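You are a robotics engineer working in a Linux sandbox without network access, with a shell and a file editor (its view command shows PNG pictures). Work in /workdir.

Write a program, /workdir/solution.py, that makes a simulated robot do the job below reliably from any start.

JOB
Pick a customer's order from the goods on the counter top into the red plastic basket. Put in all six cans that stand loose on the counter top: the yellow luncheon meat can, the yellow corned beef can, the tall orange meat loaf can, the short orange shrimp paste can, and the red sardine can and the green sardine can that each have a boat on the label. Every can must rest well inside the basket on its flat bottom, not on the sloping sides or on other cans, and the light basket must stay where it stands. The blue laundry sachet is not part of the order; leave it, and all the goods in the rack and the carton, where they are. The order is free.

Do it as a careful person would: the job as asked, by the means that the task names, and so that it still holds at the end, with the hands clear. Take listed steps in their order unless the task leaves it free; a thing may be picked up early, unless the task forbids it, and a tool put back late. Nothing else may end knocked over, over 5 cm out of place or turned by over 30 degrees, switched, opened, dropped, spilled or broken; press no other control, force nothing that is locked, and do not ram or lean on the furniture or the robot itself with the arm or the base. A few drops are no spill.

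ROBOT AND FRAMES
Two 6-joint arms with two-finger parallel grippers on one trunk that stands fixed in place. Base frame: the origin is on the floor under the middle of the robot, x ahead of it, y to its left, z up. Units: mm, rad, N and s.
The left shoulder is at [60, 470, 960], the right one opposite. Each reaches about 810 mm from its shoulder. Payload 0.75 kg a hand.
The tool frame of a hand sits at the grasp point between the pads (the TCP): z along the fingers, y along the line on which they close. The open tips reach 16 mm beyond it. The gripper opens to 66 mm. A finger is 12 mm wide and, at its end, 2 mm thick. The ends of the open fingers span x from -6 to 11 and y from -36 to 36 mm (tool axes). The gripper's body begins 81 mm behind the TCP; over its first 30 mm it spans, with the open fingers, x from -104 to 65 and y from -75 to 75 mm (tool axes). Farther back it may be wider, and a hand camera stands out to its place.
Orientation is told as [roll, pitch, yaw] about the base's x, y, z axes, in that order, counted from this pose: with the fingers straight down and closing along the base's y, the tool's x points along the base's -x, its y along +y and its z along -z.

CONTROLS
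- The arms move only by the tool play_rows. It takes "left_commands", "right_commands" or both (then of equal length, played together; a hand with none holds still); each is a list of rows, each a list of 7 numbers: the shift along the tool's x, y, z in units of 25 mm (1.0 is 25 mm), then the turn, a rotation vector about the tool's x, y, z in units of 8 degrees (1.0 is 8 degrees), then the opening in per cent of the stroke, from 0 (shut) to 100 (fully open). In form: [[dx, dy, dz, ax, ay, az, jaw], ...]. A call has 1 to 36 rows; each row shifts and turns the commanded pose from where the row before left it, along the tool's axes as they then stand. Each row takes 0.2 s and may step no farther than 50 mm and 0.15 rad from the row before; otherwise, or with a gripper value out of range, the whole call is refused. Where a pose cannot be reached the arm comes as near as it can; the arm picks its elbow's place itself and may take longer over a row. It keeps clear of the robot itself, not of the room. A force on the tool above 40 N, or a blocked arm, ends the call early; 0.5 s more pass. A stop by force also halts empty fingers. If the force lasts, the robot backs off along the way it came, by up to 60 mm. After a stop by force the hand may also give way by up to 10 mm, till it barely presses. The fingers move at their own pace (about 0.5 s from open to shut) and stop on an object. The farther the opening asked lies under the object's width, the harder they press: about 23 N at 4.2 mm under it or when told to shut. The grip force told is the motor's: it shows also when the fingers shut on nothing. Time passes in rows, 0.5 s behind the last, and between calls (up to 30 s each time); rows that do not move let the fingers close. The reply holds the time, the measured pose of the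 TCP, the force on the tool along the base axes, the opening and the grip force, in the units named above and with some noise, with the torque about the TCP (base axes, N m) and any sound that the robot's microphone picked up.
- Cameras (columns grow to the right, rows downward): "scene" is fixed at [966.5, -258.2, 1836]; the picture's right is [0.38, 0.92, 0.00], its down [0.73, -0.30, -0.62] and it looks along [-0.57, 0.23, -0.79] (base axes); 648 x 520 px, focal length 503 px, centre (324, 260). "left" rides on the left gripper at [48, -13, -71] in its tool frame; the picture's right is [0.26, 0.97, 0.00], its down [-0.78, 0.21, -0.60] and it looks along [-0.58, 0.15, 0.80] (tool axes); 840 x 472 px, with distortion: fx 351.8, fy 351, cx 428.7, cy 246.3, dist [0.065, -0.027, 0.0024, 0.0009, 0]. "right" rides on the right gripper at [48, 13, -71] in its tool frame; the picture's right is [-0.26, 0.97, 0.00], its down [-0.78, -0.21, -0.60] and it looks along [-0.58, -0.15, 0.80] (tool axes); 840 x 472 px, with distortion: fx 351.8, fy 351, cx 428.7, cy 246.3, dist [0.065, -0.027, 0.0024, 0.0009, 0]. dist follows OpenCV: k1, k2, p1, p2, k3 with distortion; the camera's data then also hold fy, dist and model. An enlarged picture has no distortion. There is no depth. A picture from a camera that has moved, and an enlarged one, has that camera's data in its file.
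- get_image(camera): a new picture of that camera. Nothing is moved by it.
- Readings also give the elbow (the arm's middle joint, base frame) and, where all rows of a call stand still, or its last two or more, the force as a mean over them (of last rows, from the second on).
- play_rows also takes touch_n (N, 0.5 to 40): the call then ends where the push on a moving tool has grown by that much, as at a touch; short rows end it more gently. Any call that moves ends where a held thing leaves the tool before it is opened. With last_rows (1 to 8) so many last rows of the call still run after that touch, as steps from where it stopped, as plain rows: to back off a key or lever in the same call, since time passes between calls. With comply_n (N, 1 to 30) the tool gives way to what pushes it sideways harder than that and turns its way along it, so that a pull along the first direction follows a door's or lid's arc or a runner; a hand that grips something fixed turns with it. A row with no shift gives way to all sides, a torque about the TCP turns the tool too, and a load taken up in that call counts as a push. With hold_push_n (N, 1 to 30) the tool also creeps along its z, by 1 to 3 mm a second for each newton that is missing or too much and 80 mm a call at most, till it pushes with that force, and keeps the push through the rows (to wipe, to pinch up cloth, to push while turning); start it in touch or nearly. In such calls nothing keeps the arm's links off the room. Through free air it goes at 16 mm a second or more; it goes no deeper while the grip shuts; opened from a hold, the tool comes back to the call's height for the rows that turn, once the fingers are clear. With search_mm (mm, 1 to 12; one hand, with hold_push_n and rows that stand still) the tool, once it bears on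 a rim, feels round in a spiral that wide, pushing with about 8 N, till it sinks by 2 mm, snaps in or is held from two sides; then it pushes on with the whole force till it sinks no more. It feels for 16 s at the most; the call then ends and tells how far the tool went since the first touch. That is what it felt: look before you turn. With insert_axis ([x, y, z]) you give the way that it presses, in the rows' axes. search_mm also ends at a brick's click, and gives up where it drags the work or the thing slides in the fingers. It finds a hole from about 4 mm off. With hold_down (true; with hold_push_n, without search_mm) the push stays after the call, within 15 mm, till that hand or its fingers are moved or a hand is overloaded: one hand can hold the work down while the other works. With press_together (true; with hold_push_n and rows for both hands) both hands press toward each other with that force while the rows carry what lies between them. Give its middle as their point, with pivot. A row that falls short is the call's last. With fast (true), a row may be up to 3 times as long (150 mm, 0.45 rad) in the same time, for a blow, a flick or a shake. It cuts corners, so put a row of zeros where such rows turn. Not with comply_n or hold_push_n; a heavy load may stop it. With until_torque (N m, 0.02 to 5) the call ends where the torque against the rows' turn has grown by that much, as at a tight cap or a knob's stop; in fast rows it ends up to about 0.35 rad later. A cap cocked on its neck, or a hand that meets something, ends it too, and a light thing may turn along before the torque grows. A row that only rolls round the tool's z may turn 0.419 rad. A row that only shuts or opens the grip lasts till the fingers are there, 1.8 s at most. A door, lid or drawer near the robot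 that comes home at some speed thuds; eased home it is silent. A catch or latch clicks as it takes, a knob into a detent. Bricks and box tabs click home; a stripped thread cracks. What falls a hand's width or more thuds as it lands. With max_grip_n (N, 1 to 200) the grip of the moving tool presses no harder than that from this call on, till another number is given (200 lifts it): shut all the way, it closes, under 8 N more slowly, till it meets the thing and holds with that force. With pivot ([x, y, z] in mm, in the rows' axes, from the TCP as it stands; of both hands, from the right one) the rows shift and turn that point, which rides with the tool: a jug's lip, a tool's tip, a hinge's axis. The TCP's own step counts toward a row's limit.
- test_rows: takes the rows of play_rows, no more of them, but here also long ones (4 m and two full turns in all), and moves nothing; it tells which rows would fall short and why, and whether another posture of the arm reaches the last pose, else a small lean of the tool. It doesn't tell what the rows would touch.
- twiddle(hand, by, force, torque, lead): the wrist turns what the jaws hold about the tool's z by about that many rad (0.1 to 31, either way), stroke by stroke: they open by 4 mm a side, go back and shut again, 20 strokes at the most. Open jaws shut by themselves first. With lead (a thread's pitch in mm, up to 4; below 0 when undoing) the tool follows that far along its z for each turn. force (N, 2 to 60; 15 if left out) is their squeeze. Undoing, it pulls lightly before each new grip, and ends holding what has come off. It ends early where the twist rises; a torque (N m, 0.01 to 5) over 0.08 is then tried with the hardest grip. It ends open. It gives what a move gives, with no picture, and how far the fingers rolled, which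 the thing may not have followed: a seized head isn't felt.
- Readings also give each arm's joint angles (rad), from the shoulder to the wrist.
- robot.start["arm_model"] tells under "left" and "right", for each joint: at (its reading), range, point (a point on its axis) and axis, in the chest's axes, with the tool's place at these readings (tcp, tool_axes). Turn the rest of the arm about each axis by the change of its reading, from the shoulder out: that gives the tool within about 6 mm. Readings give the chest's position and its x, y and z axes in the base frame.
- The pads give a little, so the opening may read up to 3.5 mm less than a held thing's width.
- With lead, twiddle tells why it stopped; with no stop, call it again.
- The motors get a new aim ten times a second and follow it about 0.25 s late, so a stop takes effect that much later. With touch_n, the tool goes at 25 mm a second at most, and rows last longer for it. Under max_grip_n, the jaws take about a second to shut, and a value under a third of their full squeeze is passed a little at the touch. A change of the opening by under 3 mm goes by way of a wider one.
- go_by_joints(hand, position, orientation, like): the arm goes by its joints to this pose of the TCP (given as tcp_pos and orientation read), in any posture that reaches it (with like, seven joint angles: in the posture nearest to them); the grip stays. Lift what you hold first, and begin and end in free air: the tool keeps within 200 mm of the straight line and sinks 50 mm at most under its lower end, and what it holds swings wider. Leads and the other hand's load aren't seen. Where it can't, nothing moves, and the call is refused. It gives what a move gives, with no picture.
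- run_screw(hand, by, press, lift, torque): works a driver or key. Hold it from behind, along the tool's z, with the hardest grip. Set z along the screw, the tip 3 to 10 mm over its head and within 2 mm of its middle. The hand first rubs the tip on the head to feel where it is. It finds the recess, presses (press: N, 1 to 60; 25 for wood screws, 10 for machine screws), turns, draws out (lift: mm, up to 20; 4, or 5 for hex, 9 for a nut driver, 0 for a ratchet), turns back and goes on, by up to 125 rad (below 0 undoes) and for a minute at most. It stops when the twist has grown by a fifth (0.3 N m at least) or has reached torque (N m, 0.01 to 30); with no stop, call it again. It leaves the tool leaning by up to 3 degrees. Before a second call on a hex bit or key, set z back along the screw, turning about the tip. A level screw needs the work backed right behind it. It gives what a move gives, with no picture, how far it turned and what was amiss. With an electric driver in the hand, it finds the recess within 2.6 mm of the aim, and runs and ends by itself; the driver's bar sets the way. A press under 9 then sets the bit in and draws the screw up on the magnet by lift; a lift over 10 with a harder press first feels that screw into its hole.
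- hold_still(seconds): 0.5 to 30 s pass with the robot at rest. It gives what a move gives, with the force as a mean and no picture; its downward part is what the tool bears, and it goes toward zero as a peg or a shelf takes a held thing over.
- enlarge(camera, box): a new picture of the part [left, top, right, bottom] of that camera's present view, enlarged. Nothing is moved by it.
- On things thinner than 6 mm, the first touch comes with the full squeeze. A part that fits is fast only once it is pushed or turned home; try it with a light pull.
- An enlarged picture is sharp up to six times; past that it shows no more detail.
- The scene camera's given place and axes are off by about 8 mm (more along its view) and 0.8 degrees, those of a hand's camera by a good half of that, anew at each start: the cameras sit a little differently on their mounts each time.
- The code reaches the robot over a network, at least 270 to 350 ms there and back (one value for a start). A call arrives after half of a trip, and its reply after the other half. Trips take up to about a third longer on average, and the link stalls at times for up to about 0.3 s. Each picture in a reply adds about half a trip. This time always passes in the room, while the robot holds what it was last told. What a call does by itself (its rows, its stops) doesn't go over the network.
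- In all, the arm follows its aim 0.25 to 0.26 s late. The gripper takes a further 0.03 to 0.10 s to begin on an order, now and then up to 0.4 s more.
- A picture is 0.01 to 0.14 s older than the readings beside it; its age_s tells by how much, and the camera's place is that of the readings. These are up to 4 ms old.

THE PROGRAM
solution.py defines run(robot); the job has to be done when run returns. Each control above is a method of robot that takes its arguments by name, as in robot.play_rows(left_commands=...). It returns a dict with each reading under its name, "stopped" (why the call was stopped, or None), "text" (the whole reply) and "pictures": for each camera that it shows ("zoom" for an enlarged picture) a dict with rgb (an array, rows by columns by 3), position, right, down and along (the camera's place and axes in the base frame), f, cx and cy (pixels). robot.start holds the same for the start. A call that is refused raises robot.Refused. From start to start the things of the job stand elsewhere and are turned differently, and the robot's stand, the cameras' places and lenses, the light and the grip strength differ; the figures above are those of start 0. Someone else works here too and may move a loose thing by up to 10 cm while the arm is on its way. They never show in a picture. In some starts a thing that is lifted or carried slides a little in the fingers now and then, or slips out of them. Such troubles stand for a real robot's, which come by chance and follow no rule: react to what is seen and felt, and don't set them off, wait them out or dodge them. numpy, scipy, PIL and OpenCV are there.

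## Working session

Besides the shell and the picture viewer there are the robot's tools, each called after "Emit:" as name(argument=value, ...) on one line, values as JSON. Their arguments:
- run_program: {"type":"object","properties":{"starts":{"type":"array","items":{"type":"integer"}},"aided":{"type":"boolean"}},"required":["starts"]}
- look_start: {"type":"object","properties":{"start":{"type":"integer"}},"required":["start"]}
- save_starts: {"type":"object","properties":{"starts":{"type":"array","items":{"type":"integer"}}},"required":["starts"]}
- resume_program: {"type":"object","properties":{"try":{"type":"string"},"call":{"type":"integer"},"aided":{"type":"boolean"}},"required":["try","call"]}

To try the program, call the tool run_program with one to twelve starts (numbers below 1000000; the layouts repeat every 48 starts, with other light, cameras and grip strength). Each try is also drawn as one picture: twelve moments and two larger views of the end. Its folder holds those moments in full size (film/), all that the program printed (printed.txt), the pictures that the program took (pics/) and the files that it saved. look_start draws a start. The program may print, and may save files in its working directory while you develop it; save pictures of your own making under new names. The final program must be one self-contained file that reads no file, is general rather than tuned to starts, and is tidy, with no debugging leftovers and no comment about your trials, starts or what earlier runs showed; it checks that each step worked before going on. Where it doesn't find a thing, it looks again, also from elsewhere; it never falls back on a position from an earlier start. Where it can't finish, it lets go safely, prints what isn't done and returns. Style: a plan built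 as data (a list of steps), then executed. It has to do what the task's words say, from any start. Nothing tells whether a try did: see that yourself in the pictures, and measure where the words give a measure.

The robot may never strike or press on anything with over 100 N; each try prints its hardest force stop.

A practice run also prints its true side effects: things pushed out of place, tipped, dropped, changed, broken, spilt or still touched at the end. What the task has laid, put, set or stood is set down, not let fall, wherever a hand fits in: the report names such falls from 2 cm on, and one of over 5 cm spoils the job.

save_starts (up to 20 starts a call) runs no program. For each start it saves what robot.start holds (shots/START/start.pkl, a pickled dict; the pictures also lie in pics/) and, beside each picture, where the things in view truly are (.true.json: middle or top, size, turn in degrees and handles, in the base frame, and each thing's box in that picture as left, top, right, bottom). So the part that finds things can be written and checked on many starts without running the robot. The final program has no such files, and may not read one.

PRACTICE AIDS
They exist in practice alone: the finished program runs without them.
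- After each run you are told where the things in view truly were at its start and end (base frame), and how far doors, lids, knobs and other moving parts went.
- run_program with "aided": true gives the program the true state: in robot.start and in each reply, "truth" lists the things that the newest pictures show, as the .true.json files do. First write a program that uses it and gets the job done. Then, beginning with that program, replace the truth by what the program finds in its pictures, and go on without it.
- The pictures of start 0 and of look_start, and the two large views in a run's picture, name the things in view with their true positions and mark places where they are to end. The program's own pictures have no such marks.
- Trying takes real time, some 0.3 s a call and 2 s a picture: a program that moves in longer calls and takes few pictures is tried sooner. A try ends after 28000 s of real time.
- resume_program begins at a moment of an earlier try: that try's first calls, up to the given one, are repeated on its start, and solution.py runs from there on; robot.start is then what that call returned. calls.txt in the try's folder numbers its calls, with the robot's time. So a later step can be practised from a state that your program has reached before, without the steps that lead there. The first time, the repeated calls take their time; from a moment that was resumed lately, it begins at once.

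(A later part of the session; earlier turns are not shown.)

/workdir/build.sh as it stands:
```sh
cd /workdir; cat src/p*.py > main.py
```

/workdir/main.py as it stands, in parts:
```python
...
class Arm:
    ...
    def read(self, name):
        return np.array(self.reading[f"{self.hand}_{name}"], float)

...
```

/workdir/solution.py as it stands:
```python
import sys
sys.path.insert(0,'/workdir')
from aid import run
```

```bash
cd /workdir; for r in runs/050_*; do echo "== $r"; grep "^FIX" $r/notes.txt | cut -c1-100;  grep "!!\|look_at\|^END\|basket moved\|SOUND" $r/notes.txt | cut -c1-220; grep SURVEY $r/notes.txt | sed 's/.*scores//' | tr '\n' ' '; echo; grep -o "loc [0-9]* d[0-9]* clear [0-9.]*" $r/notes.txt | awk '{print $5}' | sort | head -5 | tr '\n' ' '; echo; done
```

```text
== runs/050_start500025
FIX 24 basket [502.2  62.9] -2 (array([510.,  63.]), 180.0) carton [745.3 400.7] [755. 400.] sachet 
  look_at 11 [518.3  53.2] left
  look_at 15 [518.3  53.2] right
END t446 calls 247 cpu 121 [('short', 7.7, 0, 923.0), ('yellow', 8.0, 0, 923.0), ('green', 34.2, 0, 923.0), ('red', 16.7, 0, 923.0), ('yellow', 7.2, 0, 923.0), ('orange', 31.3, 0, 923.0)]
 [0.92, 0.89, 0.83, 0.78, 0.76, 0.73]  [1.02, 0.99, 0.88, 0.85, 0.84, 0.83]  [1.01, 0.99, 0.88, 0.86, 0.83, 0.65]  [1.01, 0.99, 0.86, 0.85, 0.83, 0.64]  [0.99, 0.94, 0.86, 0.85, 0.83, 0.64]  [0.99, 0.97, 0.95, 0.86, 0.82, 0.63]  [0.97, 0.93, 0.86, 0.84, 0.82, 0.63]  [0.97, 0.89, 0.86, 0.85, 0.83, 0.63] 
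0.54 0.55 0.58 0.60 0.61 
== runs/050_start500031
FIX 24 basket [420.5 -20.5] 197 (array([415., -16.]), -163.0) carton [661.4 397.6] [655. 400.] sache
  look_at 11 [416.  -11.8] left
  look_at 15 [416.  -11.8] right
  look_at 207 [420.5 -20.5] left
  look_at 211 [420.5 -20.5] right
  look_at 245 [420.5 -20.5] left
  look_at 249 [420.5 -20.5] right
  look_at 285 [420.5 -20.5] left
  look_at 289 [420.5 -20.5] right
  look_at 314 [420.5 -20.5] left
  look_at 318 [420.5 -20.5] right
END t630 calls 322 cpu 179 [('short', 10.2, 0, 923.0), ('yellow', 23.5, 0, 923.0), ('green', 12.5, 0, 923.0), ('red', 18.1, 0, 923.0), ('yellow', 13.2, 0, 923.0), ('orange', 25.7, 0, 923.0)]
 [0.89, 0.81, 0.8, 0.78, 0.78, 0.77]  [0.99, 0.91, 0.9, 0.88, 0.88, 0.64]  [0.99, 0.91, 0.89, 0.88, 0.85, 0.64]  [0.99, 0.98, 0.9, 0.88, 0.86, 0.64]  [0.99, 0.99, 0.88, 0.86, 0.8, 0.63]  [0.99, 0.92, 0.9, 0.84, 0.82, 0.63]  [0.96, 0.92, 0.92, 0.84, 0.82, 0.63]  [0.95, 0.92, 0.84, 0.81, 0.71, 0.63]  [0.92, 0.9, 0.88, 0.83, 0.83, 0.63]  [0.92, 0.9, 0.89, 0.84, 0.84, 0.63] 
0.58 0.59 0.59 0.61 0.61 
== runs/050_start500036
FIX 24 basket [515.7  -4.2] 189 (array([519.,  -8.]), -170.0) carton [797.  548.2] [805. 550.] sache
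  look_at 11 [524.7   5.4] left
  look_at 15 [524.7   5.4] right
END t379 calls 215 cpu 95 [('short', 7.4, 0, 923.0), ('yellow', 17.3, 0, 923.0), ('green', 11.6, 0, 923.0), ('red', 43.4, 0, 923.0), ('yellow', 14.8, 0, 923.0), ('orange', 14.4, 0, 923.0)]
 [0.89, 0.85, 0.81, 0.72, 0.69, 0.67]  [0.95, 0.91, 0.83, 0.79, 0.76, 0.64]  [0.95, 0.91, 0.89, 0.82, 0.79, 0.63]  [0.96, 0.95, 0.87, 0.82, 0.79, 0.63]  [0.96, 0.9, 0.88, 0.81, 0.78, 0.63]  [0.97, 0.92, 0.88, 0.88, 0.82, 0.63]  [0.95, 0.92, 0.88, 0.88, 0.85, 0.63] 
0.58 0.62 0.65 0.66 0.66 
== runs/050_start500057
FIX 24 basket [457.4 146.3] 284 (array([449., 147.]), -76.0) carton [714.6 401.5] [705. 400.] sachet
  look_at 11 [442.3 167.3] left
  look_at 15 [442.3 167.3] right
  look_at 29 [486.  538.7] None
END t521 calls 273 cpu 150 [('short', 9.0, 0, 923.0), ('yellow', 21.7, 0, 923.0), ('green', 11.0, 0, 923.0), ('red', 15.6, 0, 923.0), ('yellow', 24.8, 0, 923.0), ('orange', 14.7, 0, 923.0)]
 [0.98, 0.81, 0.79, 0.78, 0.71, 0.71]  [0.91, 0.9, 0.83, 0.81, 0.81, 0.69]  [0.91, 0.89, 0.81, 0.81, 0.69, 0.64]  [0.91, 0.9, 0.89, 0.81, 0.69, 0.65]  [0.9, 0.89, 0.89, 0.82, 0.81, 0.65]  [0.91, 0.89, 0.89, 0.89, 0.83, 0.65]  [0.89, 0.89, 0.88, 0.86, 0.83, 0.64]  [0.91, 0.89, 0.87, 0.83, 0.83, 0.64]  [0.85, 0.85, 0.84, 0.83, 0.82, 0.63] 
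0.60 0.63 0.64 0.66 0.67 
== runs/050_start500062
FIX 24 basket [478.   91.9] 192 (array([480.,  94.]), -170.0) carton [754.8 402.8] [755. 400.] sache
  look_at 11 [488.7 103. ] left
  look_at 15 [488.7 103. ] right
  look_at 29 [ 427.3 -198.1] None
!! 103 Trouble: the can slipped out of the fingers.
!! 123 Trouble: the can slipped out of the fingers.
END t573 calls 314 cpu 171 [('short', 11.6, 0, 923.0), ('yellow', 15.2, 0, 923.0), ('green', 6.9, 0, 923.0), ('red', 16.4, 0, 923.0), ('yellow', 18.3, 0, 923.0), ('orange', 18.8, 0, 923.0)]
 [0.86, 0.85, 0.82, 0.8, 0.7, 0.65]  [0.96, 0.92, 0.9, 0.75, 0.75, 0.69]  [0.95, 0.92, 0.9, 0.75, 0.68, 0.67]  [0.95, 0.92, 0.9, 0.75, 0.7, 0.67]  [0.96, 0.93, 0.9, 0.7, 0.67, 0.63]  [0.95, 0.93, 0.9, 0.75, 0.73, 0.67]  [0.95, 0.92, 0.9, 0.9, 0.76, 0.66]  [0.95, 0.92, 0.91, 0.9, 0.87, 0.66]  [0.91, 0.91, 0.9, 0.89, 0.86, 0.66]  [0.99, 0.92, 0.91, 0.89, 0.85, 0.66]  [0.99, 0.91, 0.88, 0.88, 0.83, 0.66] 
0.62 0.67 0.67 0.67 0.68 
== runs/050_start500069
FIX 24 basket [509.2  23.3] 180 (array([504.,  20.]), -177.0) carton [760.7 404. ] [755. 400.] sache
  look_at 11 [487.1  28.8] left
  look_at 15 [487.1  28.8] right
  look_at 29 [485.7 205.8] None
!! 45 Trouble: the can slipped out of the fingers.
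  look_at 54 [485.3 208.6] None
  look_at 94 [486.2 208.9] None
END t492 calls 261 cpu 119 [('short', 13.5, 0, 923.0), ('yellow', 9.4, 0, 923.0), ('green', 19.5, 0, 923.0), ('red', 16.6, 0, 923.0), ('yellow', 7.2, 0, 923.0), ('orange', 34.6, 0, 923.0)]
 [0.81, 0.77, 0.76, 0.75, 0.73, 0.66]  [0.91, 0.88, 0.87, 0.86, 0.83, 0.76]  [0.91, 0.88, 0.85, 0.82, 0.76, 0.65]  [0.91, 0.85, 0.85, 0.83, 0.78, 0.63]  [0.97, 0.91, 0.85, 0.84, 0.82, 0.63]  [0.91, 0.9, 0.9, 0.86, 0.82, 0.63]  [0.91, 0.9, 0.88, 0.86, 0.82, 0.63]  [0.9, 0.9, 0.88, 0.88, 0.86, 0.63] 
0.60 0.62 0.65 0.65 0.65 
```

```bash
cd /workdir; awk 'length>127{print FILENAME": "FNR": "length}' src/*.py; python -m pyflakes main.py 2>&1 | head; python - <<'E'
import ast,re,collections
src=open('/workdir/main.py').read(); t=ast.parse(src)
words=collections.Counter(re.findall(r'[A-Za-z_]\w*',src))
names=[]
for n in ast.walk(t):
    if isinstance(n,(ast.FunctionDef,ast.ClassDef)): names.append(n.name)
    if isinstance(n,(ast.Import,ast.ImportFrom)): names+=[a.asname or a.name for a in n.names]
for n in t.body:
    if isinstance(n,ast.Assign): names+=[x.id for g in n.targets for x in ast.walk(g) if isinstance(x,ast.Name)]
print('unused',[n for n in names if words[n]<2])
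for f in ast.walk(t):
    if isinstance(f,ast.FunctionDef):
        st={x.id for x in ast.walk(f) if isinstance(x,ast.Name) and isinstance(x.ctx,ast.Store)}|{a.arg for a in f.args.args}
        ld={x.id for x in ast.walk(f) if isinstance(x,ast.Name) and isinstance(x.ctx,ast.Load)}
        if st-ld-{'_','self'}: print(f.name,st-ld-{'_','self'})
at_s={x.attr for x in ast.walk(t) if isinstance(x,ast.Attribute) and isinstance(x.ctx,ast.Store)}
at_l={x.attr for x in ast.walk(t) if isinstance(x,ast.Attribute) and isinstance(x.ctx,ast.Load)}
print('attrs',at_s-at_l)
E
grep -n -i "open(\|truth\|start [0-9]\|trial\|debug" main.py
```

```text
python3.13: No module named pyflakes
unused ['run']
find_fixtures {'place'}
attrs set()
```

```bash
cd /workdir; touch blind.on; python -c "print([s%48 for s in (500003, 500076, 500081, 500094, 500070, 500063)])"; cp -r src src_050; cp main.py main_050.py
```

```text
[35, 12, 17, 30, 6, 47]
```

Emit:
run_program(starts=[500003,500076,500081,500094,500070,500063], aided=true)

```text
start 500003: the program ran to its end; ended at 396 s after 227 calls; force stops 2, the hardest at 40 N; side effects: none; picture: runs/051_start500003/film.png
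truly, at the start (base frame, mm): shrimp paste can middle [479.0, -133.0, 947.0], turned -104.0 degrees; plastic basket middle [347.0, 58.0, 963.0], turned 178.0 degrees; luncheon meat can middle [357.0, 334.0, 964.0], turned 54.0 degrees; boat-label sardine can middle [328.0, -116.0, 964.0], turned -4.0 degrees; boat-label sardine can middle [353.0, 216.0, 964.0], turned 64.0 degrees; corned beef can middle [462.0, 311.0, 964.0], turned -89.0 degrees; meat loaf can middle [474.0, -300.0, 964.0], turned 43.0 degrees; red basket handle middle [349.0, 122.0, 1010.0], turned to -0.0 degrees (shut 0.0, open 180.0); price card middle [580.0, -350.0, 920.0], turned -82.0 degrees; sardine carton front flap middle [543.0, 400.0, 983.0], turned to 248.0 degrees (shut 0.0, open 252.0); sardine carton right flap middle [655.0, 229.0, 1017.0], turned to 186.0 degrees (shut 0.0, open 194.0); card drawer middle [398.0, 432.0, 848.0], slid to 0.0 (shut 0.0, open 280.0); fish-label sardine can middle [655.0, 313.0, 968.0], turned 92.0 degrees
truly, at the end (base frame, mm): shrimp paste can middle [332.0, 100.0, 950.0], turned -53.0 degrees; plastic basket middle [347.0, 58.0, 963.0], turned 178.0 degrees; luncheon meat can middle [299.0, 17.0, 967.0], turned -16.0 degrees; boat-label sardine can middle [364.0, 32.0, 967.0], turned -34.0 degrees; boat-label sardine can middle [268.0, 77.0, 967.0], turned 103.0 degrees; corned beef can middle [425.0, 45.0, 967.0], turned -129.0 degrees; meat loaf can middle [400.0, 98.0, 967.0], turned 64.0 degrees; red basket handle middle [349.0, 122.0, 1010.0], turned to -0.0 degrees (shut 0.0, open 180.0); cloth drawer middle [398.0, -141.0, 848.0], slid to 0.0 (shut 0.0, open 280.0)
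truly, parts that move: red basket handle turns from 0 (shut) to 180 (open) degrees: -0 at the start, -0 to -0 on the way, -0 at the end; sardine carton front flap turns from 0 (shut) to 252 (open) degrees: 248 at the start, 248 to 248 on the way, 248 at the end; sardine carton right flap turns from 0 (shut) to 194 (open) degrees: 186 at the start, 186 to 186 on the way, 186 at the end; card drawer slides from 0 (shut) to 280 (open) mm: 0 at the start, 0 to 0 on the way, 0 at the end; cloth drawer slides from 0 (shut) to 280 (open) mm: 0 at the start, 0 to 0 on the way, 0 at the end

start 500076: the program ran to its end; ended at 451 s after 227 calls; force stops 0; side effects: none; picture: runs/051_start500076/film.png
truly, at the start (base frame, mm): shrimp paste can middle [527.0, -331.0, 947.0], turned -120.0 degrees; plastic basket middle [445.0, 18.0, 963.0], turned -176.0 degrees; luncheon meat can middle [314.0, 329.0, 964.0], turned -12.0 degrees; boat-label sardine can middle [399.0, -233.0, 964.0], turned -162.0 degrees; boat-label sardine can middle [385.0, 188.0, 964.0], turned -72.0 degrees; corned beef can middle [531.0, 386.0, 964.0], turned 160.0 degrees; meat loaf can middle [323.0, -330.0, 964.0], turned 154.0 degrees; red basket handle middle [441.0, 82.0, 1010.0], turned to -0.0 degrees (shut 0.0, open 180.0); sardine carton front flap middle [594.0, 250.0, 983.0], turned to 248.0 degrees (shut 0.0, open 252.0); card drawer middle [448.0, 282.0, 848.0], slid to 0.0 (shut 0.0, open 280.0); cloth drawer middle [448.0, -291.0, 848.0], slid to 0.0 (shut 0.0, open 280.0)
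truly, at the end (base frame, mm): shrimp paste can middle [492.0, 63.0, 950.0], turned -109.0 degrees; plastic basket middle [445.0, 18.0, 963.0], turned -176.0 degrees; luncheon meat can middle [533.0, 8.0, 967.0], turned -12.0 degrees; boat-label sardine can middle [402.0, -28.0, 967.0], turned -132.0 degrees; boat-label sardine can middle [421.0, 60.0, 967.0], turned -105.0 degrees; corned beef can middle [366.0, 27.0, 967.0], turned 150.0 degrees; meat loaf can middle [463.0, -6.0, 967.0], turned 154.0 degrees; red basket handle middle [441.0, 82.0, 1010.0], turned to -0.0 degrees (shut 0.0, open 180.0)
truly, parts that move: red basket handle turns from 0 (shut) to 180 (open) degrees: -0 at the start, -0 to -0 on the way, -0 at the end; sardine carton front flap turns from 0 (shut) to 252 (open) degrees: 248 at the start, 248 to 248 on the way, 248 at the end; card drawer slides from 0 (shut) to 280 (open) mm: 0 at the start, 0 to 0 on the way, 0 at the end; cloth drawer slides from 0 (shut) to 280 (open) mm: 0 at the start, 0 to 0 on the way, 0 at the end; sardine carton right flap turns from 0 (shut) to 194 (open) degrees: 186 at the start, 186 to 186 on the way, 186 at the end; sardine carton left flap turns from 0 (shut) to 194 (open) degrees: 186 at the start, 186 to 186 on the way, 186 at the end

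start 500081: the program ran to its end; ended at 466 s after 240 calls; force stops 0; side effects: none; picture: runs/051_start500081/film.png
truly, at the start (base frame, mm): shrimp paste can middle [613.0, -242.0, 947.0], turned 164.0 degrees; plastic basket middle [435.0, 22.0, 963.0], turned 96.0 degrees; luncheon meat can middle [411.0, 221.0, 964.0], turned 108.0 degrees; boat-label sardine can middle [374.0, -362.0, 964.0], turned -87.0 degrees; boat-label sardine can middle [635.0, 189.0, 964.0], turned 3.0 degrees; corned beef can middle [582.0, 278.0, 964.0], turned -69.0 degrees; meat loaf can middle [556.0, -387.0, 964.0], turned -46.0 degrees; red basket handle middle [499.0, 29.0, 1010.0], turned to -0.0 degrees (shut 0.0, open 180.0); card drawer middle [498.0, 482.0, 848.0], slid to 0.0 (shut 0.0, open 280.0); sardine carton front flap middle [644.0, 450.0, 983.0], turned to 248.0 degrees (shut 0.0, open 252.0); cloth drawer middle [498.0, -91.0, 848.0], slid to 0.0 (shut 0.0, open 280.0)
truly, at the end (base frame, mm): shrimp paste can middle [479.0, 25.0, 950.0], turned -176.0 degrees; plastic basket middle [436.0, 22.0, 963.0], turned 96.0 degrees; luncheon meat can middle [395.0, 85.0, 967.0], turned 128.0 degrees; boat-label sardine can middle [404.0, -46.0, 967.0], turned -66.0 degrees; boat-label sardine can middle [471.0, -39.0, 967.0], turned -57.0 degrees; corned beef can middle [394.0, 20.0, 967.0], turned -148.0 degrees; meat loaf can middle [462.0, 85.0, 967.0], turned 23.0 degrees
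truly, parts that move: red basket handle turns from 0 (shut) to 180 (open) degrees: -0 at the start, -0 to -0 on the way, -0 at the end; card drawer slides from 0 (shut) to 280 (open) mm: 0 at the start, 0 to 0 on the way, 0 at the end; sardine carton front flap turns from 0 (shut) to 252 (open) degrees: 248 at the start, 248 to 248 on the way, 248 at the end; cloth drawer slides from 0 (shut) to 280 (open) mm: 0 at the start, 0 to 0 on the way, 0 at the end; sardine carton right flap turns from 0 (shut) to 194 (open) degrees: 186 at the start, 186 to 186 on the way, 186 at the end

start 500094: the program ran to its end; ended at 468 s after 270 calls; force stops 0; side effects: none; picture: runs/051_start500094/film.png
truly, at the start (base frame, mm): shrimp paste can middle [532.0, 51.0, 947.0], turned -6.0 degrees; plastic basket middle [447.0, 203.0, 963.0], turned 178.0 degrees; luncheon meat can middle [391.0, 432.0, 964.0], turned -178.0 degrees; boat-label sardine can middle [399.0, -11.0, 964.0], turned 79.0 degrees; boat-label sardine can middle [536.0, 361.0, 964.0], turned -111.0 degrees; corned beef can middle [438.0, 577.0, 964.0], turned -173.0 degrees; meat loaf can middle [468.0, -276.0, 964.0], turned 19.0 degrees; red basket handle middle [449.0, 267.0, 1010.0], turned to -0.0 degrees (shut 0.0, open 180.0); sardine carton front flap middle [643.0, 400.0, 983.0], turned to 248.0 degrees (shut 0.0, open 252.0); card drawer middle [498.0, 432.0, 848.0], slid to 0.0 (shut 0.0, open 280.0)
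truly, at the end (base frame, mm): shrimp paste can middle [492.0, 155.0, 950.0], turned -35.0 degrees; plastic basket middle [447.0, 203.0, 963.0], turned 178.0 degrees; luncheon meat can middle [467.0, 240.0, 967.0], turned -168.0 degrees; boat-label sardine can middle [370.0, 187.0, 967.0], turned 8.0 degrees; boat-label sardine can middle [402.0, 244.0, 967.0], turned -161.0 degrees; corned beef can middle [528.0, 213.0, 967.0], turned -174.0 degrees; meat loaf can middle [426.0, 154.0, 967.0], turned 59.0 degrees; red basket handle middle [450.0, 267.0, 1010.0], turned to -0.0 degrees (shut 0.0, open 180.0)
truly, parts that move: red basket handle turns from 0 (shut) to 180 (open) degrees: -0 at the start, -0 to -0 on the way, -0 at the end; sardine carton front flap turns from 0 (shut) to 252 (open) degrees: 248 at the start, 248 to 248 on the way, 248 at the end; card drawer slides from 0 (shut) to 280 (open) mm: 0 at the start, 0 to 0 on the way, 0 at the end; sardine carton right flap turns from 0 (shut) to 194 (open) degrees: 186 at the start, 186 to 186 on the way, 186 at the end; cloth drawer slides from 0 (shut) to 280 (open) mm: 0 at the start, 0 to 0 on the way, 0 at the end; sardine carton left flap turns from 0 (shut) to 194 (open) degrees: 186 at the start, 186 to 186 on the way, 186 at the end

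start 500070: the program ran to its end; ended at 441 s after 242 calls; force stops 0; side effects: none; picture: runs/051_start500070/film.png
truly, at the start (base frame, mm): shrimp paste can middle [588.0, -57.0, 947.0], turned -84.0 degrees; plastic basket middle [425.0, 121.0, 963.0], turned -92.0 degrees; luncheon meat can middle [360.0, 431.0, 964.0], turned 5.0 degrees; boat-label sardine can middle [340.0, -196.0, 964.0], turned -24.0 degrees; boat-label sardine can middle [434.0, 332.0, 964.0], turned -160.0 degrees; corned beef can middle [403.0, 589.0, 964.0], turned -123.0 degrees; meat loaf can middle [526.0, -189.0, 964.0], turned -86.0 degrees; red basket handle middle [361.0, 124.0, 1010.0], turned to -0.0 degrees (shut 0.0, open 180.0); sardine carton front flap middle [593.0, 400.0, 983.0], turned to 248.0 degrees (shut 0.0, open 252.0); card drawer middle [448.0, 432.0, 848.0], slid to 0.0 (shut 0.0, open 280.0); price card middle [630.0, -350.0, 920.0], turned -82.0 degrees
truly, at the end (base frame, mm): shrimp paste can middle [462.0, 58.0, 950.0], turned -154.0 degrees; plastic basket middle [427.0, 120.0, 963.0], turned -93.0 degrees; luncheon meat can middle [384.0, 119.0, 967.0], turned -86.0 degrees; boat-label sardine can middle [468.0, 120.0, 967.0], turned -4.0 degrees; boat-label sardine can middle [461.0, 192.0, 967.0], turned -121.0 degrees; corned beef can middle [395.0, 180.0, 967.0], turned -173.0 degrees; meat loaf can middle [396.0, 52.0, 967.0], turned -76.0 degrees; red basket handle middle [363.0, 123.0, 1010.0], turned to -0.0 degrees (shut 0.0, open 180.0)
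truly, parts that move: red basket handle turns from 0 (shut) to 180 (open) degrees: -0 at the start, -0 to -0 on the way, -0 at the end; sardine carton front flap turns from 0 (shut) to 252 (open) degrees: 248 at the start, 248 to 248 on the way, 248 at the end; card drawer slides from 0 (shut) to 280 (open) mm: 0 at the start, 0 to 0 on the way, 0 at the end; sardine carton right flap turns from 0 (shut) to 194 (open) degrees: 186 at the start, 186 to 186 on the way, 186 at the end; cloth drawer slides from 0 (shut) to 280 (open) mm: 0 at the start, 0 to 0 on the way, 0 at the end; sardine carton left flap turns from 0 (shut) to 194 (open) degrees: 186 at the start, 186 to 186 on the way, 186 at the end

start 500063: the program ran to its end; ended at 1031 s after 429 calls; force stops 0; side effects: none; picture: runs/051_start500063/film.png
truly, at the start (base frame, mm): shrimp paste can middle [635.0, -186.0, 947.0], turned -177.0 degrees; plastic basket middle [530.0, 57.0, 963.0], turned -178.0 degrees; luncheon meat can middle [353.0, 243.0, 964.0], turned 122.0 degrees; boat-label sardine can middle [393.0, -183.0, 964.0], turned 15.0 degrees; boat-label sardine can middle [625.0, 216.0, 964.0], turned 85.0 degrees; corned beef can middle [373.0, 378.0, 964.0], turned 25.0 degrees; meat loaf can middle [486.0, -298.0, 964.0], turned 176.0 degrees; sardine carton front flap middle [543.0, 400.0, 983.0], turned to 248.0 degrees (shut 0.0, open 252.0); card drawer middle [398.0, 432.0, 848.0], slid to 0.0 (shut 0.0, open 280.0); fish-label sardine can middle [598.0, 487.0, 968.0], turned -92.0 degrees; price card middle [580.0, -350.0, 920.0], turned -82.0 degrees; sardine carton left flap middle [655.0, 571.0, 1017.0], turned to 186.0 degrees (shut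 0.0, open 194.0); fish-label sardine can middle [655.0, 487.0, 968.0], turned -163.0 degrees; fish-label sardine can middle [655.0, 429.0, 968.0], turned 19.0 degrees; fish-label sardine can middle [655.0, 371.0, 968.0], turned 2.0 degrees; sardine carton middle [655.0, 400.0, 970.0], turned -90.0 degrees
truly, at the end (base frame, mm): shrimp paste can middle [569.0, 10.0, 950.0], turned 143.0 degrees; plastic basket middle [530.0, 57.0, 963.0], turned -178.0 degrees; luncheon meat can middle [557.0, 81.0, 967.0], turned 133.0 degrees; boat-label sardine can middle [506.0, 28.0, 967.0], turned 45.0 degrees; boat-label sardine can middle [450.0, 57.0, 967.0], turned 64.0 degrees; corned beef can middle [620.0, 60.0, 967.0], turned 36.0 degrees; meat loaf can middle [500.0, 105.0, 967.0], turned -133.0 degrees; cloth drawer middle [398.0, -141.0, 848.0], slid to 0.0 (shut 0.0, open 280.0); card drawer middle [398.0, 432.0, 848.0], slid to 0.0 (shut 0.0, open 280.0)
truly, parts that move: sardine carton front flap turns from 0 (shut) to 252 (open) degrees: 248 at the start, 248 to 248.1 on the way, 248.1 at the end; card drawer slides from 0 (shut) to 280 (open) mm: 0 at the start, 0 to 0 on the way, 0 at the end; sardine carton left flap turns from 0 (shut) to 194 (open) degrees: 186 at the start, 186 to 186.1 on the way, 186.1 at the end; cloth drawer slides from 0 (shut) to 280 (open) mm: 0 at the start, 0 to 0 on the way, 0 at the end; red basket handle turns from 0 (shut) to 180 (open) degrees: -0 at the start, -0 to -0 on the way, -0 at the end; sardine carton right flap turns from 0 (shut) to 194 (open) degrees: 186 at the start, 53.4 to 186.9 on the way, 186.9 at the end; sardine carton back flap turns from 0 (shut) to 196 (open) degrees: 192.1 at the start,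 192.1 to 192.2 on the way, 192.2 at the end
```

```bash
cd /workdir; rm -f blind.on; ls *.on 2>/dev/null; for r in runs/051_*; do echo "== $r"; grep "!!\|^END\|basket moved\|SOUND\|^FOLD" $r/notes.txt | cut -c1-220; grep -c look_at $r/notes.txt; grep -o "loc [0-9]* d[0-9]* clear [0-9.]*" $r/notes.txt | awk '{print $5}' | sort | head -5 | tr '\n' ' '; echo; done
```

```text
== runs/051_start500003
END t393 calls 227 cpu 110 [('short', 21.4, 0, 923.0), ('yellow', 12.1, 0, 923.0), ('green', 37.0, 0, 923.0), ('red', 11.8, 0, 923.0), ('yellow', 15.5, 0, 923.0), ('orange', 10.8, 0, 923.0)]
3
0.58 0.63 0.63 0.64 0.65 
== runs/051_start500063
FOLD 303 left 2.2 [-10.  60.   0.] [568.6 226.5 971.7] [ 568.6  308.7 1096.9] true flap -6.0 deg, pivot [655.0, 276.0, 1022.0] (call 289)
FOLD 370 left -0.1 [-20.  52.   0.] [ 570.4  363.  1074.4] [ 570.4  205.8 1038.6] true flap 126.6 deg, pivot [656.0, 276.0, 1022.0] (call 364)
END t1028 calls 429 cpu 332 [('short', 10.0, 0, 923.0), ('yellow', 37.0, 0, 923.0), ('green', 32.8, 0, 923.0), ('red', 15.9, 0, 923.0), ('yellow', 6.0, 0, 923.0), ('orange', 11.8, 0, 923.0)]
31
0.64 0.67 0.67 0.68 0.70 
== runs/051_start500070
END t438 calls 242 cpu 127 [('short', 9.8, 0, 923.0), ('yellow', 21.1, 0, 923.0), ('green', 23.0, 0, 923.0), ('red', 7.8, 0, 923.0), ('yellow', 13.4, 0, 923.0), ('orange', 12.6, 0, 923.0)]
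3
0.64 0.64 0.65 0.67 0.68 
== runs/051_start500076
END t451 calls 227 cpu 121 [('short', 11.7, 0, 923.0), ('yellow', 5.2, 0, 923.0), ('green', 12.1, 0, 923.0), ('red', 18.6, 0, 923.0), ('yellow', 13.9, 0, 923.0), ('orange', 37.5, 0, 923.0)]
5
0.61 0.62 0.62 0.66 0.67 
== runs/051_start500081
END t463 calls 240 cpu 133 [('short', 20.9, 0, 923.0), ('yellow', 9.1, 0, 923.0), ('green', 6.9, 0, 923.0), ('red', 15.3, 0, 923.0), ('yellow', 22.0, 0, 923.0), ('orange', 14.7, 0, 923.0)]
7
0.59 0.61 0.64 0.65 0.65 
== runs/051_start500094
END t465 calls 270 cpu 122 [('short', 8.6, 0, 923.0), ('yellow', 24.8, 0, 923.0), ('green', 13.2, 0, 923.0), ('red', 15.2, 0, 923.0), ('yellow', 12.5, 0, 923.0), ('orange', 12.8, 0, 923.0)]
2
0.60 0.61 0.62 0.62 0.63 
```

View /workdir/runs/051_start500063/film.png

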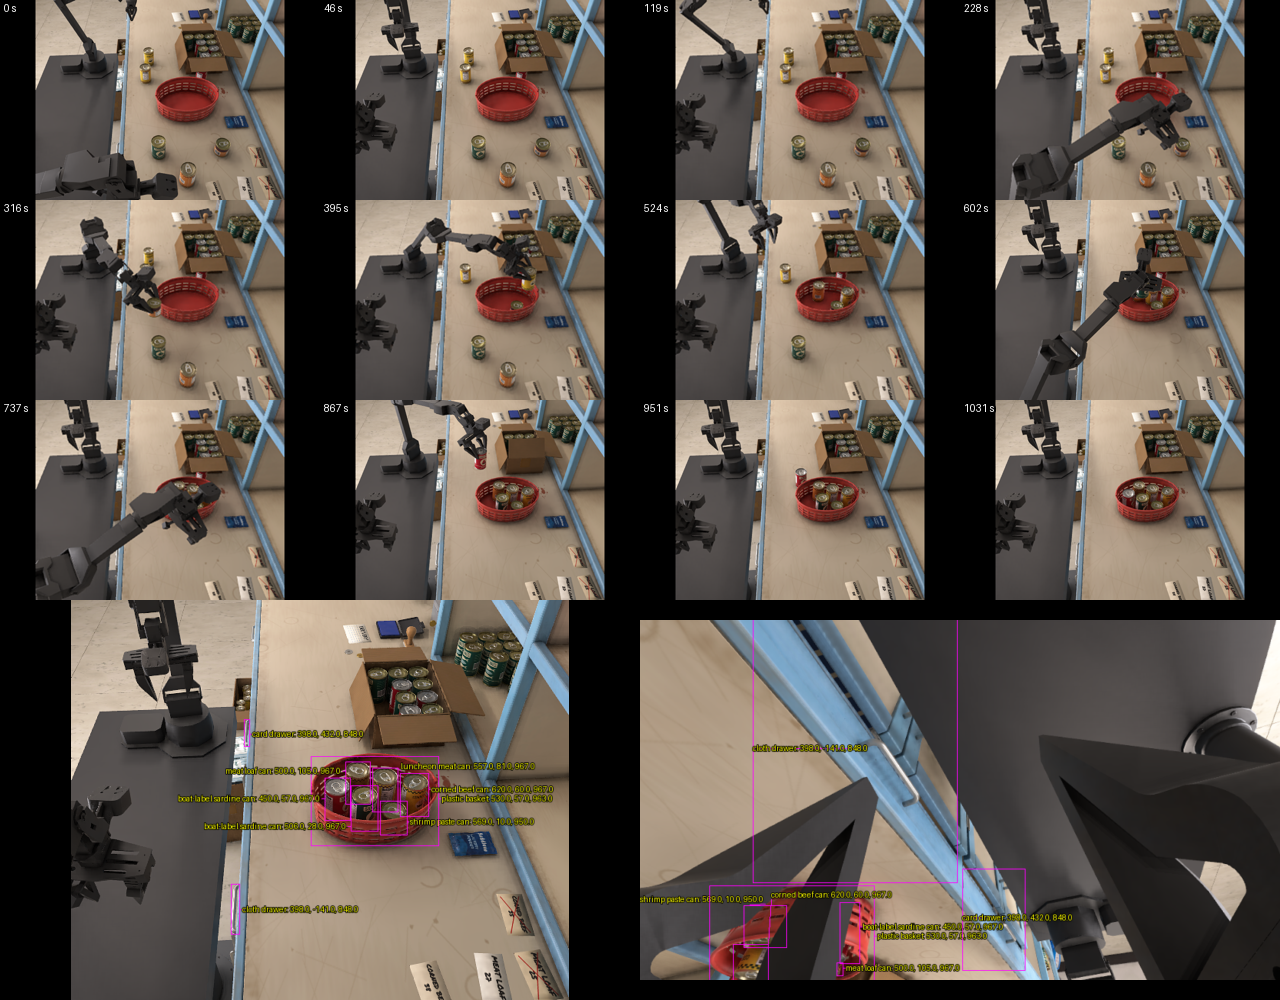

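```bash
cd /workdir; sh build.sh && cp main.py solution.py && python -c "import solution; print(solution.run)"; md5sum solution.py; python - <<'E'
import random,glob,os
used={int(r.split('start')[1]) for r in glob.glob('/workdir/runs/*start*') if r.split('start')[1].isdigit()}|{int(d) for d in os.listdir('/workdir/shots') if d.isdigit()}
R=random.SystemRandom(); S=[]
while len(S)<12:
    s=R.randrange(1000000)
    if s not in used and s%48 not in [x%48 for x in S]: S.append(s)
print(S,[s%48 for s in S])
E
```

```text
<function run at 0x7f370cb49260>
587f05962c00aba022a0428acc9e2883  solution.py
[151640, 31941, 650489, 766208, 833457, 535516, 656556, 498414, 704821, 796739, 201651, 212358] [8, 21, 41, 32, 33, 28, 12, 30, 37, 35, 3, 6]
```

Emit:
run_program(starts=[151640,31941,650489,766208,833457,535516])

```text
start 151640: the program ran to its end; ended at 353 s after 213 calls; force stops 0; side effects: none; picture: runs/052_start151640/film.png
truly, at the start (base frame, mm): shrimp paste can middle [570.0, -339.0, 947.0], turned -28.0 degrees; plastic basket middle [443.0, -22.0, 963.0], turned 105.0 degrees; luncheon meat can middle [414.0, 205.0, 964.0], turned -17.0 degrees; boat-label sardine can middle [434.0, -260.0, 964.0], turned 148.0 degrees; boat-label sardine can middle [530.0, 323.0, 964.0], turned 28.0 degrees; corned beef can middle [383.0, 390.0, 964.0], turned 109.0 degrees; meat loaf can middle [486.0, -368.0, 964.0], turned -179.0 degrees; card drawer middle [498.0, 432.0, 848.0], slid to 0.0 (shut 0.0, open 280.0); sardine carton front flap middle [643.0, 400.0, 983.0], turned to 248.0 degrees (shut 0.0, open 252.0); fish-label sardine can middle [698.0, 487.0, 968.0], turned -92.0 degrees
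truly, at the end (base frame, mm): shrimp paste can middle [467.0, 39.0, 950.0], turned 2.0 degrees; plastic basket middle [443.0, -22.0, 963.0], turned 105.0 degrees; luncheon meat can middle [492.0, -26.0, 967.0], turned -27.0 degrees; boat-label sardine can middle [418.0, -79.0, 967.0], turned 149.0 degrees; boat-label sardine can middle [414.0, -14.0, 967.0], turned -18.0 degrees; corned beef can middle [406.0, 53.0, 967.0], turned 78.0 degrees; meat loaf can middle [479.0, -94.0, 967.0], turned 149.0 degrees
truly, parts that move: card drawer slides from 0 (shut) to 280 (open) mm: 0 at the start, 0 to 0 on the way, 0 at the end; sardine carton front flap turns from 0 (shut) to 252 (open) degrees: 248 at the start, 248 to 248 on the way, 248 at the end; red basket handle turns from 0 (shut) to 180 (open) degrees: -0 at the start, -0 to -0 on the way, -0 at the end; cloth drawer slides from 0 (shut) to 280 (open) mm: 0 at the start, 0 to 0 on the way, 0 at the end; sardine carton right flap turns from 0 (shut) to 194 (open) degrees: 186 at the start, 186 to 186 on the way, 186 at the end; sardine carton left flap turns from 0 (shut) to 194 (open) degrees: 186 at the start, 186 to 186 on the way, 186 at the end

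start 31941: the program ran to its end; ended at 479 s after 265 calls; force stops 0; side effects: none; picture: runs/052_start31941/film.png
truly, at the start (base frame, mm): shrimp paste can middle [572.0, -248.0, 947.0], turned -31.0 degrees; plastic basket middle [407.0, 37.0, 963.0], turned 175.0 degrees; luncheon meat can middle [418.0, 307.0, 964.0], turned 86.0 degrees; boat-label sardine can middle [348.0, -259.0, 964.0], turned 133.0 degrees; boat-label sardine can middle [497.0, 375.0, 964.0], turned 80.0 degrees; corned beef can middle [324.0, 334.0, 964.0], turned -120.0 degrees; meat loaf can middle [448.0, -443.0, 964.0], turned 104.0 degrees; red basket handle middle [413.0, 101.0, 1010.0], turned to -0.0 degrees (shut 0.0, open 180.0); cloth drawer middle [448.0, -191.0, 848.0], slid to 0.0 (shut 0.0, open 280.0)
truly, at the end (base frame, mm): shrimp paste can middle [393.0, 77.0, 950.0], turned 20.0 degrees; plastic basket middle [408.0, 37.0, 963.0], turned 175.0 degrees; luncheon meat can middle [423.0, -9.0, 967.0], turned 90.0 degrees; boat-label sardine can middle [355.0, 0.0, 967.0], turned -162.0 degrees; boat-label sardine can middle [325.0, 59.0, 967.0], turned 61.0 degrees; corned beef can middle [484.0, 10.0, 967.0], turned -149.0 degrees; meat loaf can middle [461.0, 73.0, 967.0], turned 123.0 degrees; red basket handle middle [414.0, 102.0, 1010.0], turned to -0.0 degrees (shut 0.0, open 180.0)
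truly, parts that move: red basket handle turns from 0 (shut) to 180 (open) degrees: -0 at the start, -0 to -0 on the way, -0 at the end; cloth drawer slides from 0 (shut) to 280 (open) mm: 0 at the start, 0 to 0 on the way, 0 at the end; sardine carton front flap turns from 0 (shut) to 252 (open) degrees: 248 at the start, 248 to 248 on the way, 248 at the end; sardine carton right flap turns from 0 (shut) to 194 (open) degrees: 186 at the start, 186 to 186 on the way, 186 at the end; card drawer slides from 0 (shut) to 280 (open) mm: 0 at the start, 0 to 0 on the way, 0 at the end; sardine carton left flap turns from 0 (shut) to 194 (open) degrees: 186 at the start, 186 to 186 on the way, 186 at the end
Trouble: the can slipped out of the fingers.

start 650489: the program ran to its end; ended at 426 s after 242 calls; force stops 0; side effects: none; picture: runs/052_start650489/film.png
truly, at the start (base frame, mm): shrimp paste can middle [434.0, -74.0, 947.0], turned 122.0 degrees; plastic basket middle [449.0, 147.0, 963.0], turned -76.0 degrees; luncheon meat can middle [393.0, 431.0, 964.0], turned 164.0 degrees; boat-label sardine can middle [316.0, -120.0, 964.0], turned 85.0 degrees; boat-label sardine can middle [517.0, 427.0, 964.0], turned -73.0 degrees; corned beef can middle [477.0, 528.0, 964.0], turned -67.0 degrees; meat loaf can middle [347.0, -304.0, 964.0], turned -81.0 degrees; red basket handle middle [387.0, 131.0, 1010.0], turned to -0.0 degrees (shut 0.0, open 180.0); sardine carton front flap middle [593.0, 400.0, 983.0], turned to 248.0 degrees (shut 0.0, open 252.0); card drawer middle [448.0, 432.0, 848.0], slid to 0.0 (shut 0.0, open 280.0); price card middle [630.0, -350.0, 920.0], turned -82.0 degrees
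truly, at the end (base frame, mm): shrimp paste can middle [463.0, 61.0, 950.0], turned 62.0 degrees; plastic basket middle [450.0, 146.0, 963.0], turned -76.0 degrees; luncheon meat can middle [395.0, 174.0, 967.0], turned 174.0 degrees; boat-label sardine can middle [442.0, 223.0, 967.0], turned -144.0 degrees; boat-label sardine can middle [479.0, 172.0, 967.0], turned -122.0 degrees; corned beef can middle [416.0, 112.0, 967.0], turned -171.0 degrees; meat loaf can middle [504.0, 115.0, 967.0], turned 4.0 degrees; red basket handle middle [388.0, 130.0, 1010.0], turned to -0.0 degrees (shut 0.0, open 180.0)
truly, parts that move: red basket handle turns from 0 (shut) to 180 (open) degrees: -0 at the start, -0 to -0 on the way, -0 at the end; sardine carton front flap turns from 0 (shut) to 252 (open) degrees: 248 at the start, 248 to 248 on the way, 248 at the end; card drawer slides from 0 (shut) to 280 (open) mm: 0 at the start, 0 to 0 on the way, 0 at the end; sardine carton right flap turns from 0 (shut) to 194 (open) degrees: 186 at the start, 186 to 186 on the way, 186 at the end; cloth drawer slides from 0 (shut) to 280 (open) mm: 0 at the start, 0 to 0 on the way, 0 at the end; sardine carton left flap turns from 0 (shut) to 194 (open) degrees: 186 at the start, 186 to 186 on the way, 186 at the end

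start 766208: the program ran to its end; ended at 373 s after 216 calls; force stops 0; side effects: none; picture: runs/052_start766208/film.png
truly, at the start (base frame, mm): shrimp paste can middle [568.0, -317.0, 947.0], turned 31.0 degrees; plastic basket middle [439.0, 0.0, 963.0], turned -90.0 degrees; luncheon meat can middle [411.0, 191.0, 964.0], turned -42.0 degrees; boat-label sardine can middle [409.0, -317.0, 964.0], turned -126.0 degrees; boat-label sardine can middle [470.0, 334.0, 964.0], turned -84.0 degrees; corned beef can middle [414.0, 418.0, 964.0], turned 132.0 degrees; meat loaf can middle [447.0, -406.0, 964.0], turned 152.0 degrees; card drawer middle [498.0, 432.0, 848.0], slid to 0.0 (shut 0.0, open 280.0); sardine carton front flap middle [643.0, 400.0, 983.0], turned to 248.0 degrees (shut 0.0, open 252.0); fish-label sardine can middle [698.0, 487.0, 968.0], turned -92.0 degrees
truly, at the end (base frame, mm): shrimp paste can middle [484.0, 19.0, 950.0], turned 101.0 degrees; plastic basket middle [440.0, 0.0, 963.0], turned -90.0 degrees; luncheon meat can middle [410.0, -12.0, 967.0], turned -72.0 degrees; boat-label sardine can middle [460.0, 76.0, 967.0], turned -85.0 degrees; boat-label sardine can middle [399.0, 52.0, 967.0], turned -85.0 degrees; corned beef can middle [480.0, -51.0, 967.0], turned 93.0 degrees; meat loaf can middle [414.0, -75.0, 967.0], turned -168.0 degrees; red basket handle middle [375.0, 0.0, 1010.0], turned to -0.0 degrees (shut 0.0, open 180.0)
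truly, parts that move: card drawer slides from 0 (shut) to 280 (open) mm: 0 at the start, 0 to 0 on the way, 0 at the end; sardine carton front flap turns from 0 (shut) to 252 (open) degrees: 248 at the start, 248 to 248 on the way, 248 at the end; red basket handle turns from 0 (shut) to 180 (open) degrees: -0 at the start, -0 to -0 on the way, -0 at the end; cloth drawer slides from 0 (shut) to 280 (open) mm: 0 at the start, 0 to 0 on the way, 0 at the end; sardine carton right flap turns from 0 (shut) to 194 (open) degrees: 186 at the start, 186 to 186 on the way, 186 at the end; sardine carton left flap turns from 0 (shut) to 194 (open) degrees: 186 at the start, 186 to 186 on the way, 186 at the end

start 833457: the program ran to its end; ended at 453 s after 249 calls; force stops 10, the hardest at 40 N; side effects: none; picture: runs/052_start833457/film.png
truly, at the start (base frame, mm): shrimp paste can middle [419.0, -265.0, 947.0], turned 11.0 degrees; plastic basket middle [475.0, 30.0, 963.0], turned -49.0 degrees; luncheon meat can middle [372.0, 280.0, 964.0], turned 9.0 degrees; boat-label sardine can middle [500.0, -220.0, 964.0], turned 26.0 degrees; boat-label sardine can middle [570.0, 376.0, 964.0], turned 89.0 degrees; corned beef can middle [449.0, 502.0, 964.0], turned 52.0 degrees; meat loaf can middle [581.0, -304.0, 964.0], turned -170.0 degrees; red basket handle middle [426.0, -12.0, 1010.0], turned to -0.0 degrees (shut 0.0, open 180.0)
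truly, at the end (base frame, mm): shrimp paste can middle [520.0, 50.0, 950.0], turned -16.0 degrees; plastic basket middle [476.0, 31.0, 963.0], turned -49.0 degrees; luncheon meat can middle [541.0, -15.0, 967.0], turned -1.0 degrees; boat-label sardine can middle [471.0, 95.0, 967.0], turned 46.0 degrees; boat-label sardine can middle [430.0, 16.0, 967.0], turned 18.0 degrees; corned beef can middle [413.0, 78.0, 967.0], turned 32.0 degrees; meat loaf can middle [476.0, -29.0, 967.0], turned -129.0 degrees; red basket handle middle [428.0, -11.0, 1010.0], turned to -0.0 degrees (shut 0.0, open 180.0)
truly, parts that move: red basket handle turns from 0 (shut) to 180 (open) degrees: -0 at the start, -0 to -0 on the way, -0 at the end; sardine carton front flap turns from 0 (shut) to 252 (open) degrees: 248 at the start, 248 to 248 on the way, 248 at the end; sardine carton right flap turns from 0 (shut) to 194 (open) degrees: 186 at the start, 186 to 186 on the way, 186 at the end; cloth drawer slides from 0 (shut) to 280 (open) mm: 0 at the start, 0 to 0 on the way, 0 at the end; card drawer slides from 0 (shut) to 280 (open) mm: 0 at the start, 0 to 0 on the way, 0 at the end; sardine carton left flap turns from 0 (shut) to 194 (open) degrees: 186 at the start, 186 to 186 on the way, 186 at the end
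Trouble: the yellow can seems to have been moved.

start 535516: the program ran to its end; ended at 499 s after 265 calls; force stops 0; side effects: none; picture: runs/052_start535516/film.png
truly, at the start (base frame, mm): shrimp paste can middle [653.0, -92.0, 947.0], turned 32.0 degrees; plastic basket middle [449.0, 90.0, 963.0], turned -8.0 degrees; luncheon meat can middle [369.0, 376.0, 964.0], turned 178.0 degrees; boat-label sardine can middle [388.0, -240.0, 964.0], turned 18.0 degrees; boat-label sardine can middle [607.0, 273.0, 964.0], turned 122.0 degrees; corned beef can middle [373.0, 460.0, 964.0], turned 32.0 degrees; meat loaf can middle [503.0, -312.0, 964.0], turned -76.0 degrees; red basket handle middle [440.0, 26.0, 1010.0], turned to -0.0 degrees (shut 0.0, open 180.0); cloth drawer middle [398.0, -41.0, 848.0], slid to 0.0 (shut 0.0, open 280.0); price card middle [580.0, -250.0, 920.0], turned -82.0 degrees
truly, at the end (base frame, mm): shrimp paste can middle [480.0, 41.0, 950.0], turned 12.0 degrees; plastic basket middle [449.0, 90.0, 963.0], turned -8.0 degrees; luncheon meat can middle [536.0, 77.0, 967.0], turned 148.0 degrees; boat-label sardine can middle [423.0, 140.0, 967.0], turned 68.0 degrees; boat-label sardine can middle [368.0, 105.0, 967.0], turned 122.0 degrees; corned beef can middle [488.0, 126.0, 967.0], turned 22.0 degrees; meat loaf can middle [410.0, 53.0, 967.0], turned -37.0 degrees; red basket handle middle [441.0, 26.0, 1010.0], turned to -0.0 degrees (shut 0.0, open 180.0)
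truly, parts that move: red basket handle turns from 0 (shut) to 180 (open) degrees: -0 at the start, -0 to -0 on the way, -0 at the end; cloth drawer slides from 0 (shut) to 280 (open) mm: 0 at the start, 0 to 0 on the way, 0 at the end; sardine carton right flap turns from 0 (shut) to 194 (open) degrees: 186 at the start, 186 to 186 on the way, 186 at the end; sardine carton front flap turns from 0 (shut) to 252 (open) degrees: 248 at the start, 248 to 248 on the way, 248 at the end; card drawer slides from 0 (shut) to 280 (open) mm: 0 at the start, 0 to 0 on the way, 0 at the end; sardine carton left flap turns from 0 (shut) to 194 (open) degrees: 186 at the start, 186 to 186 on the way, 186 at the end
```

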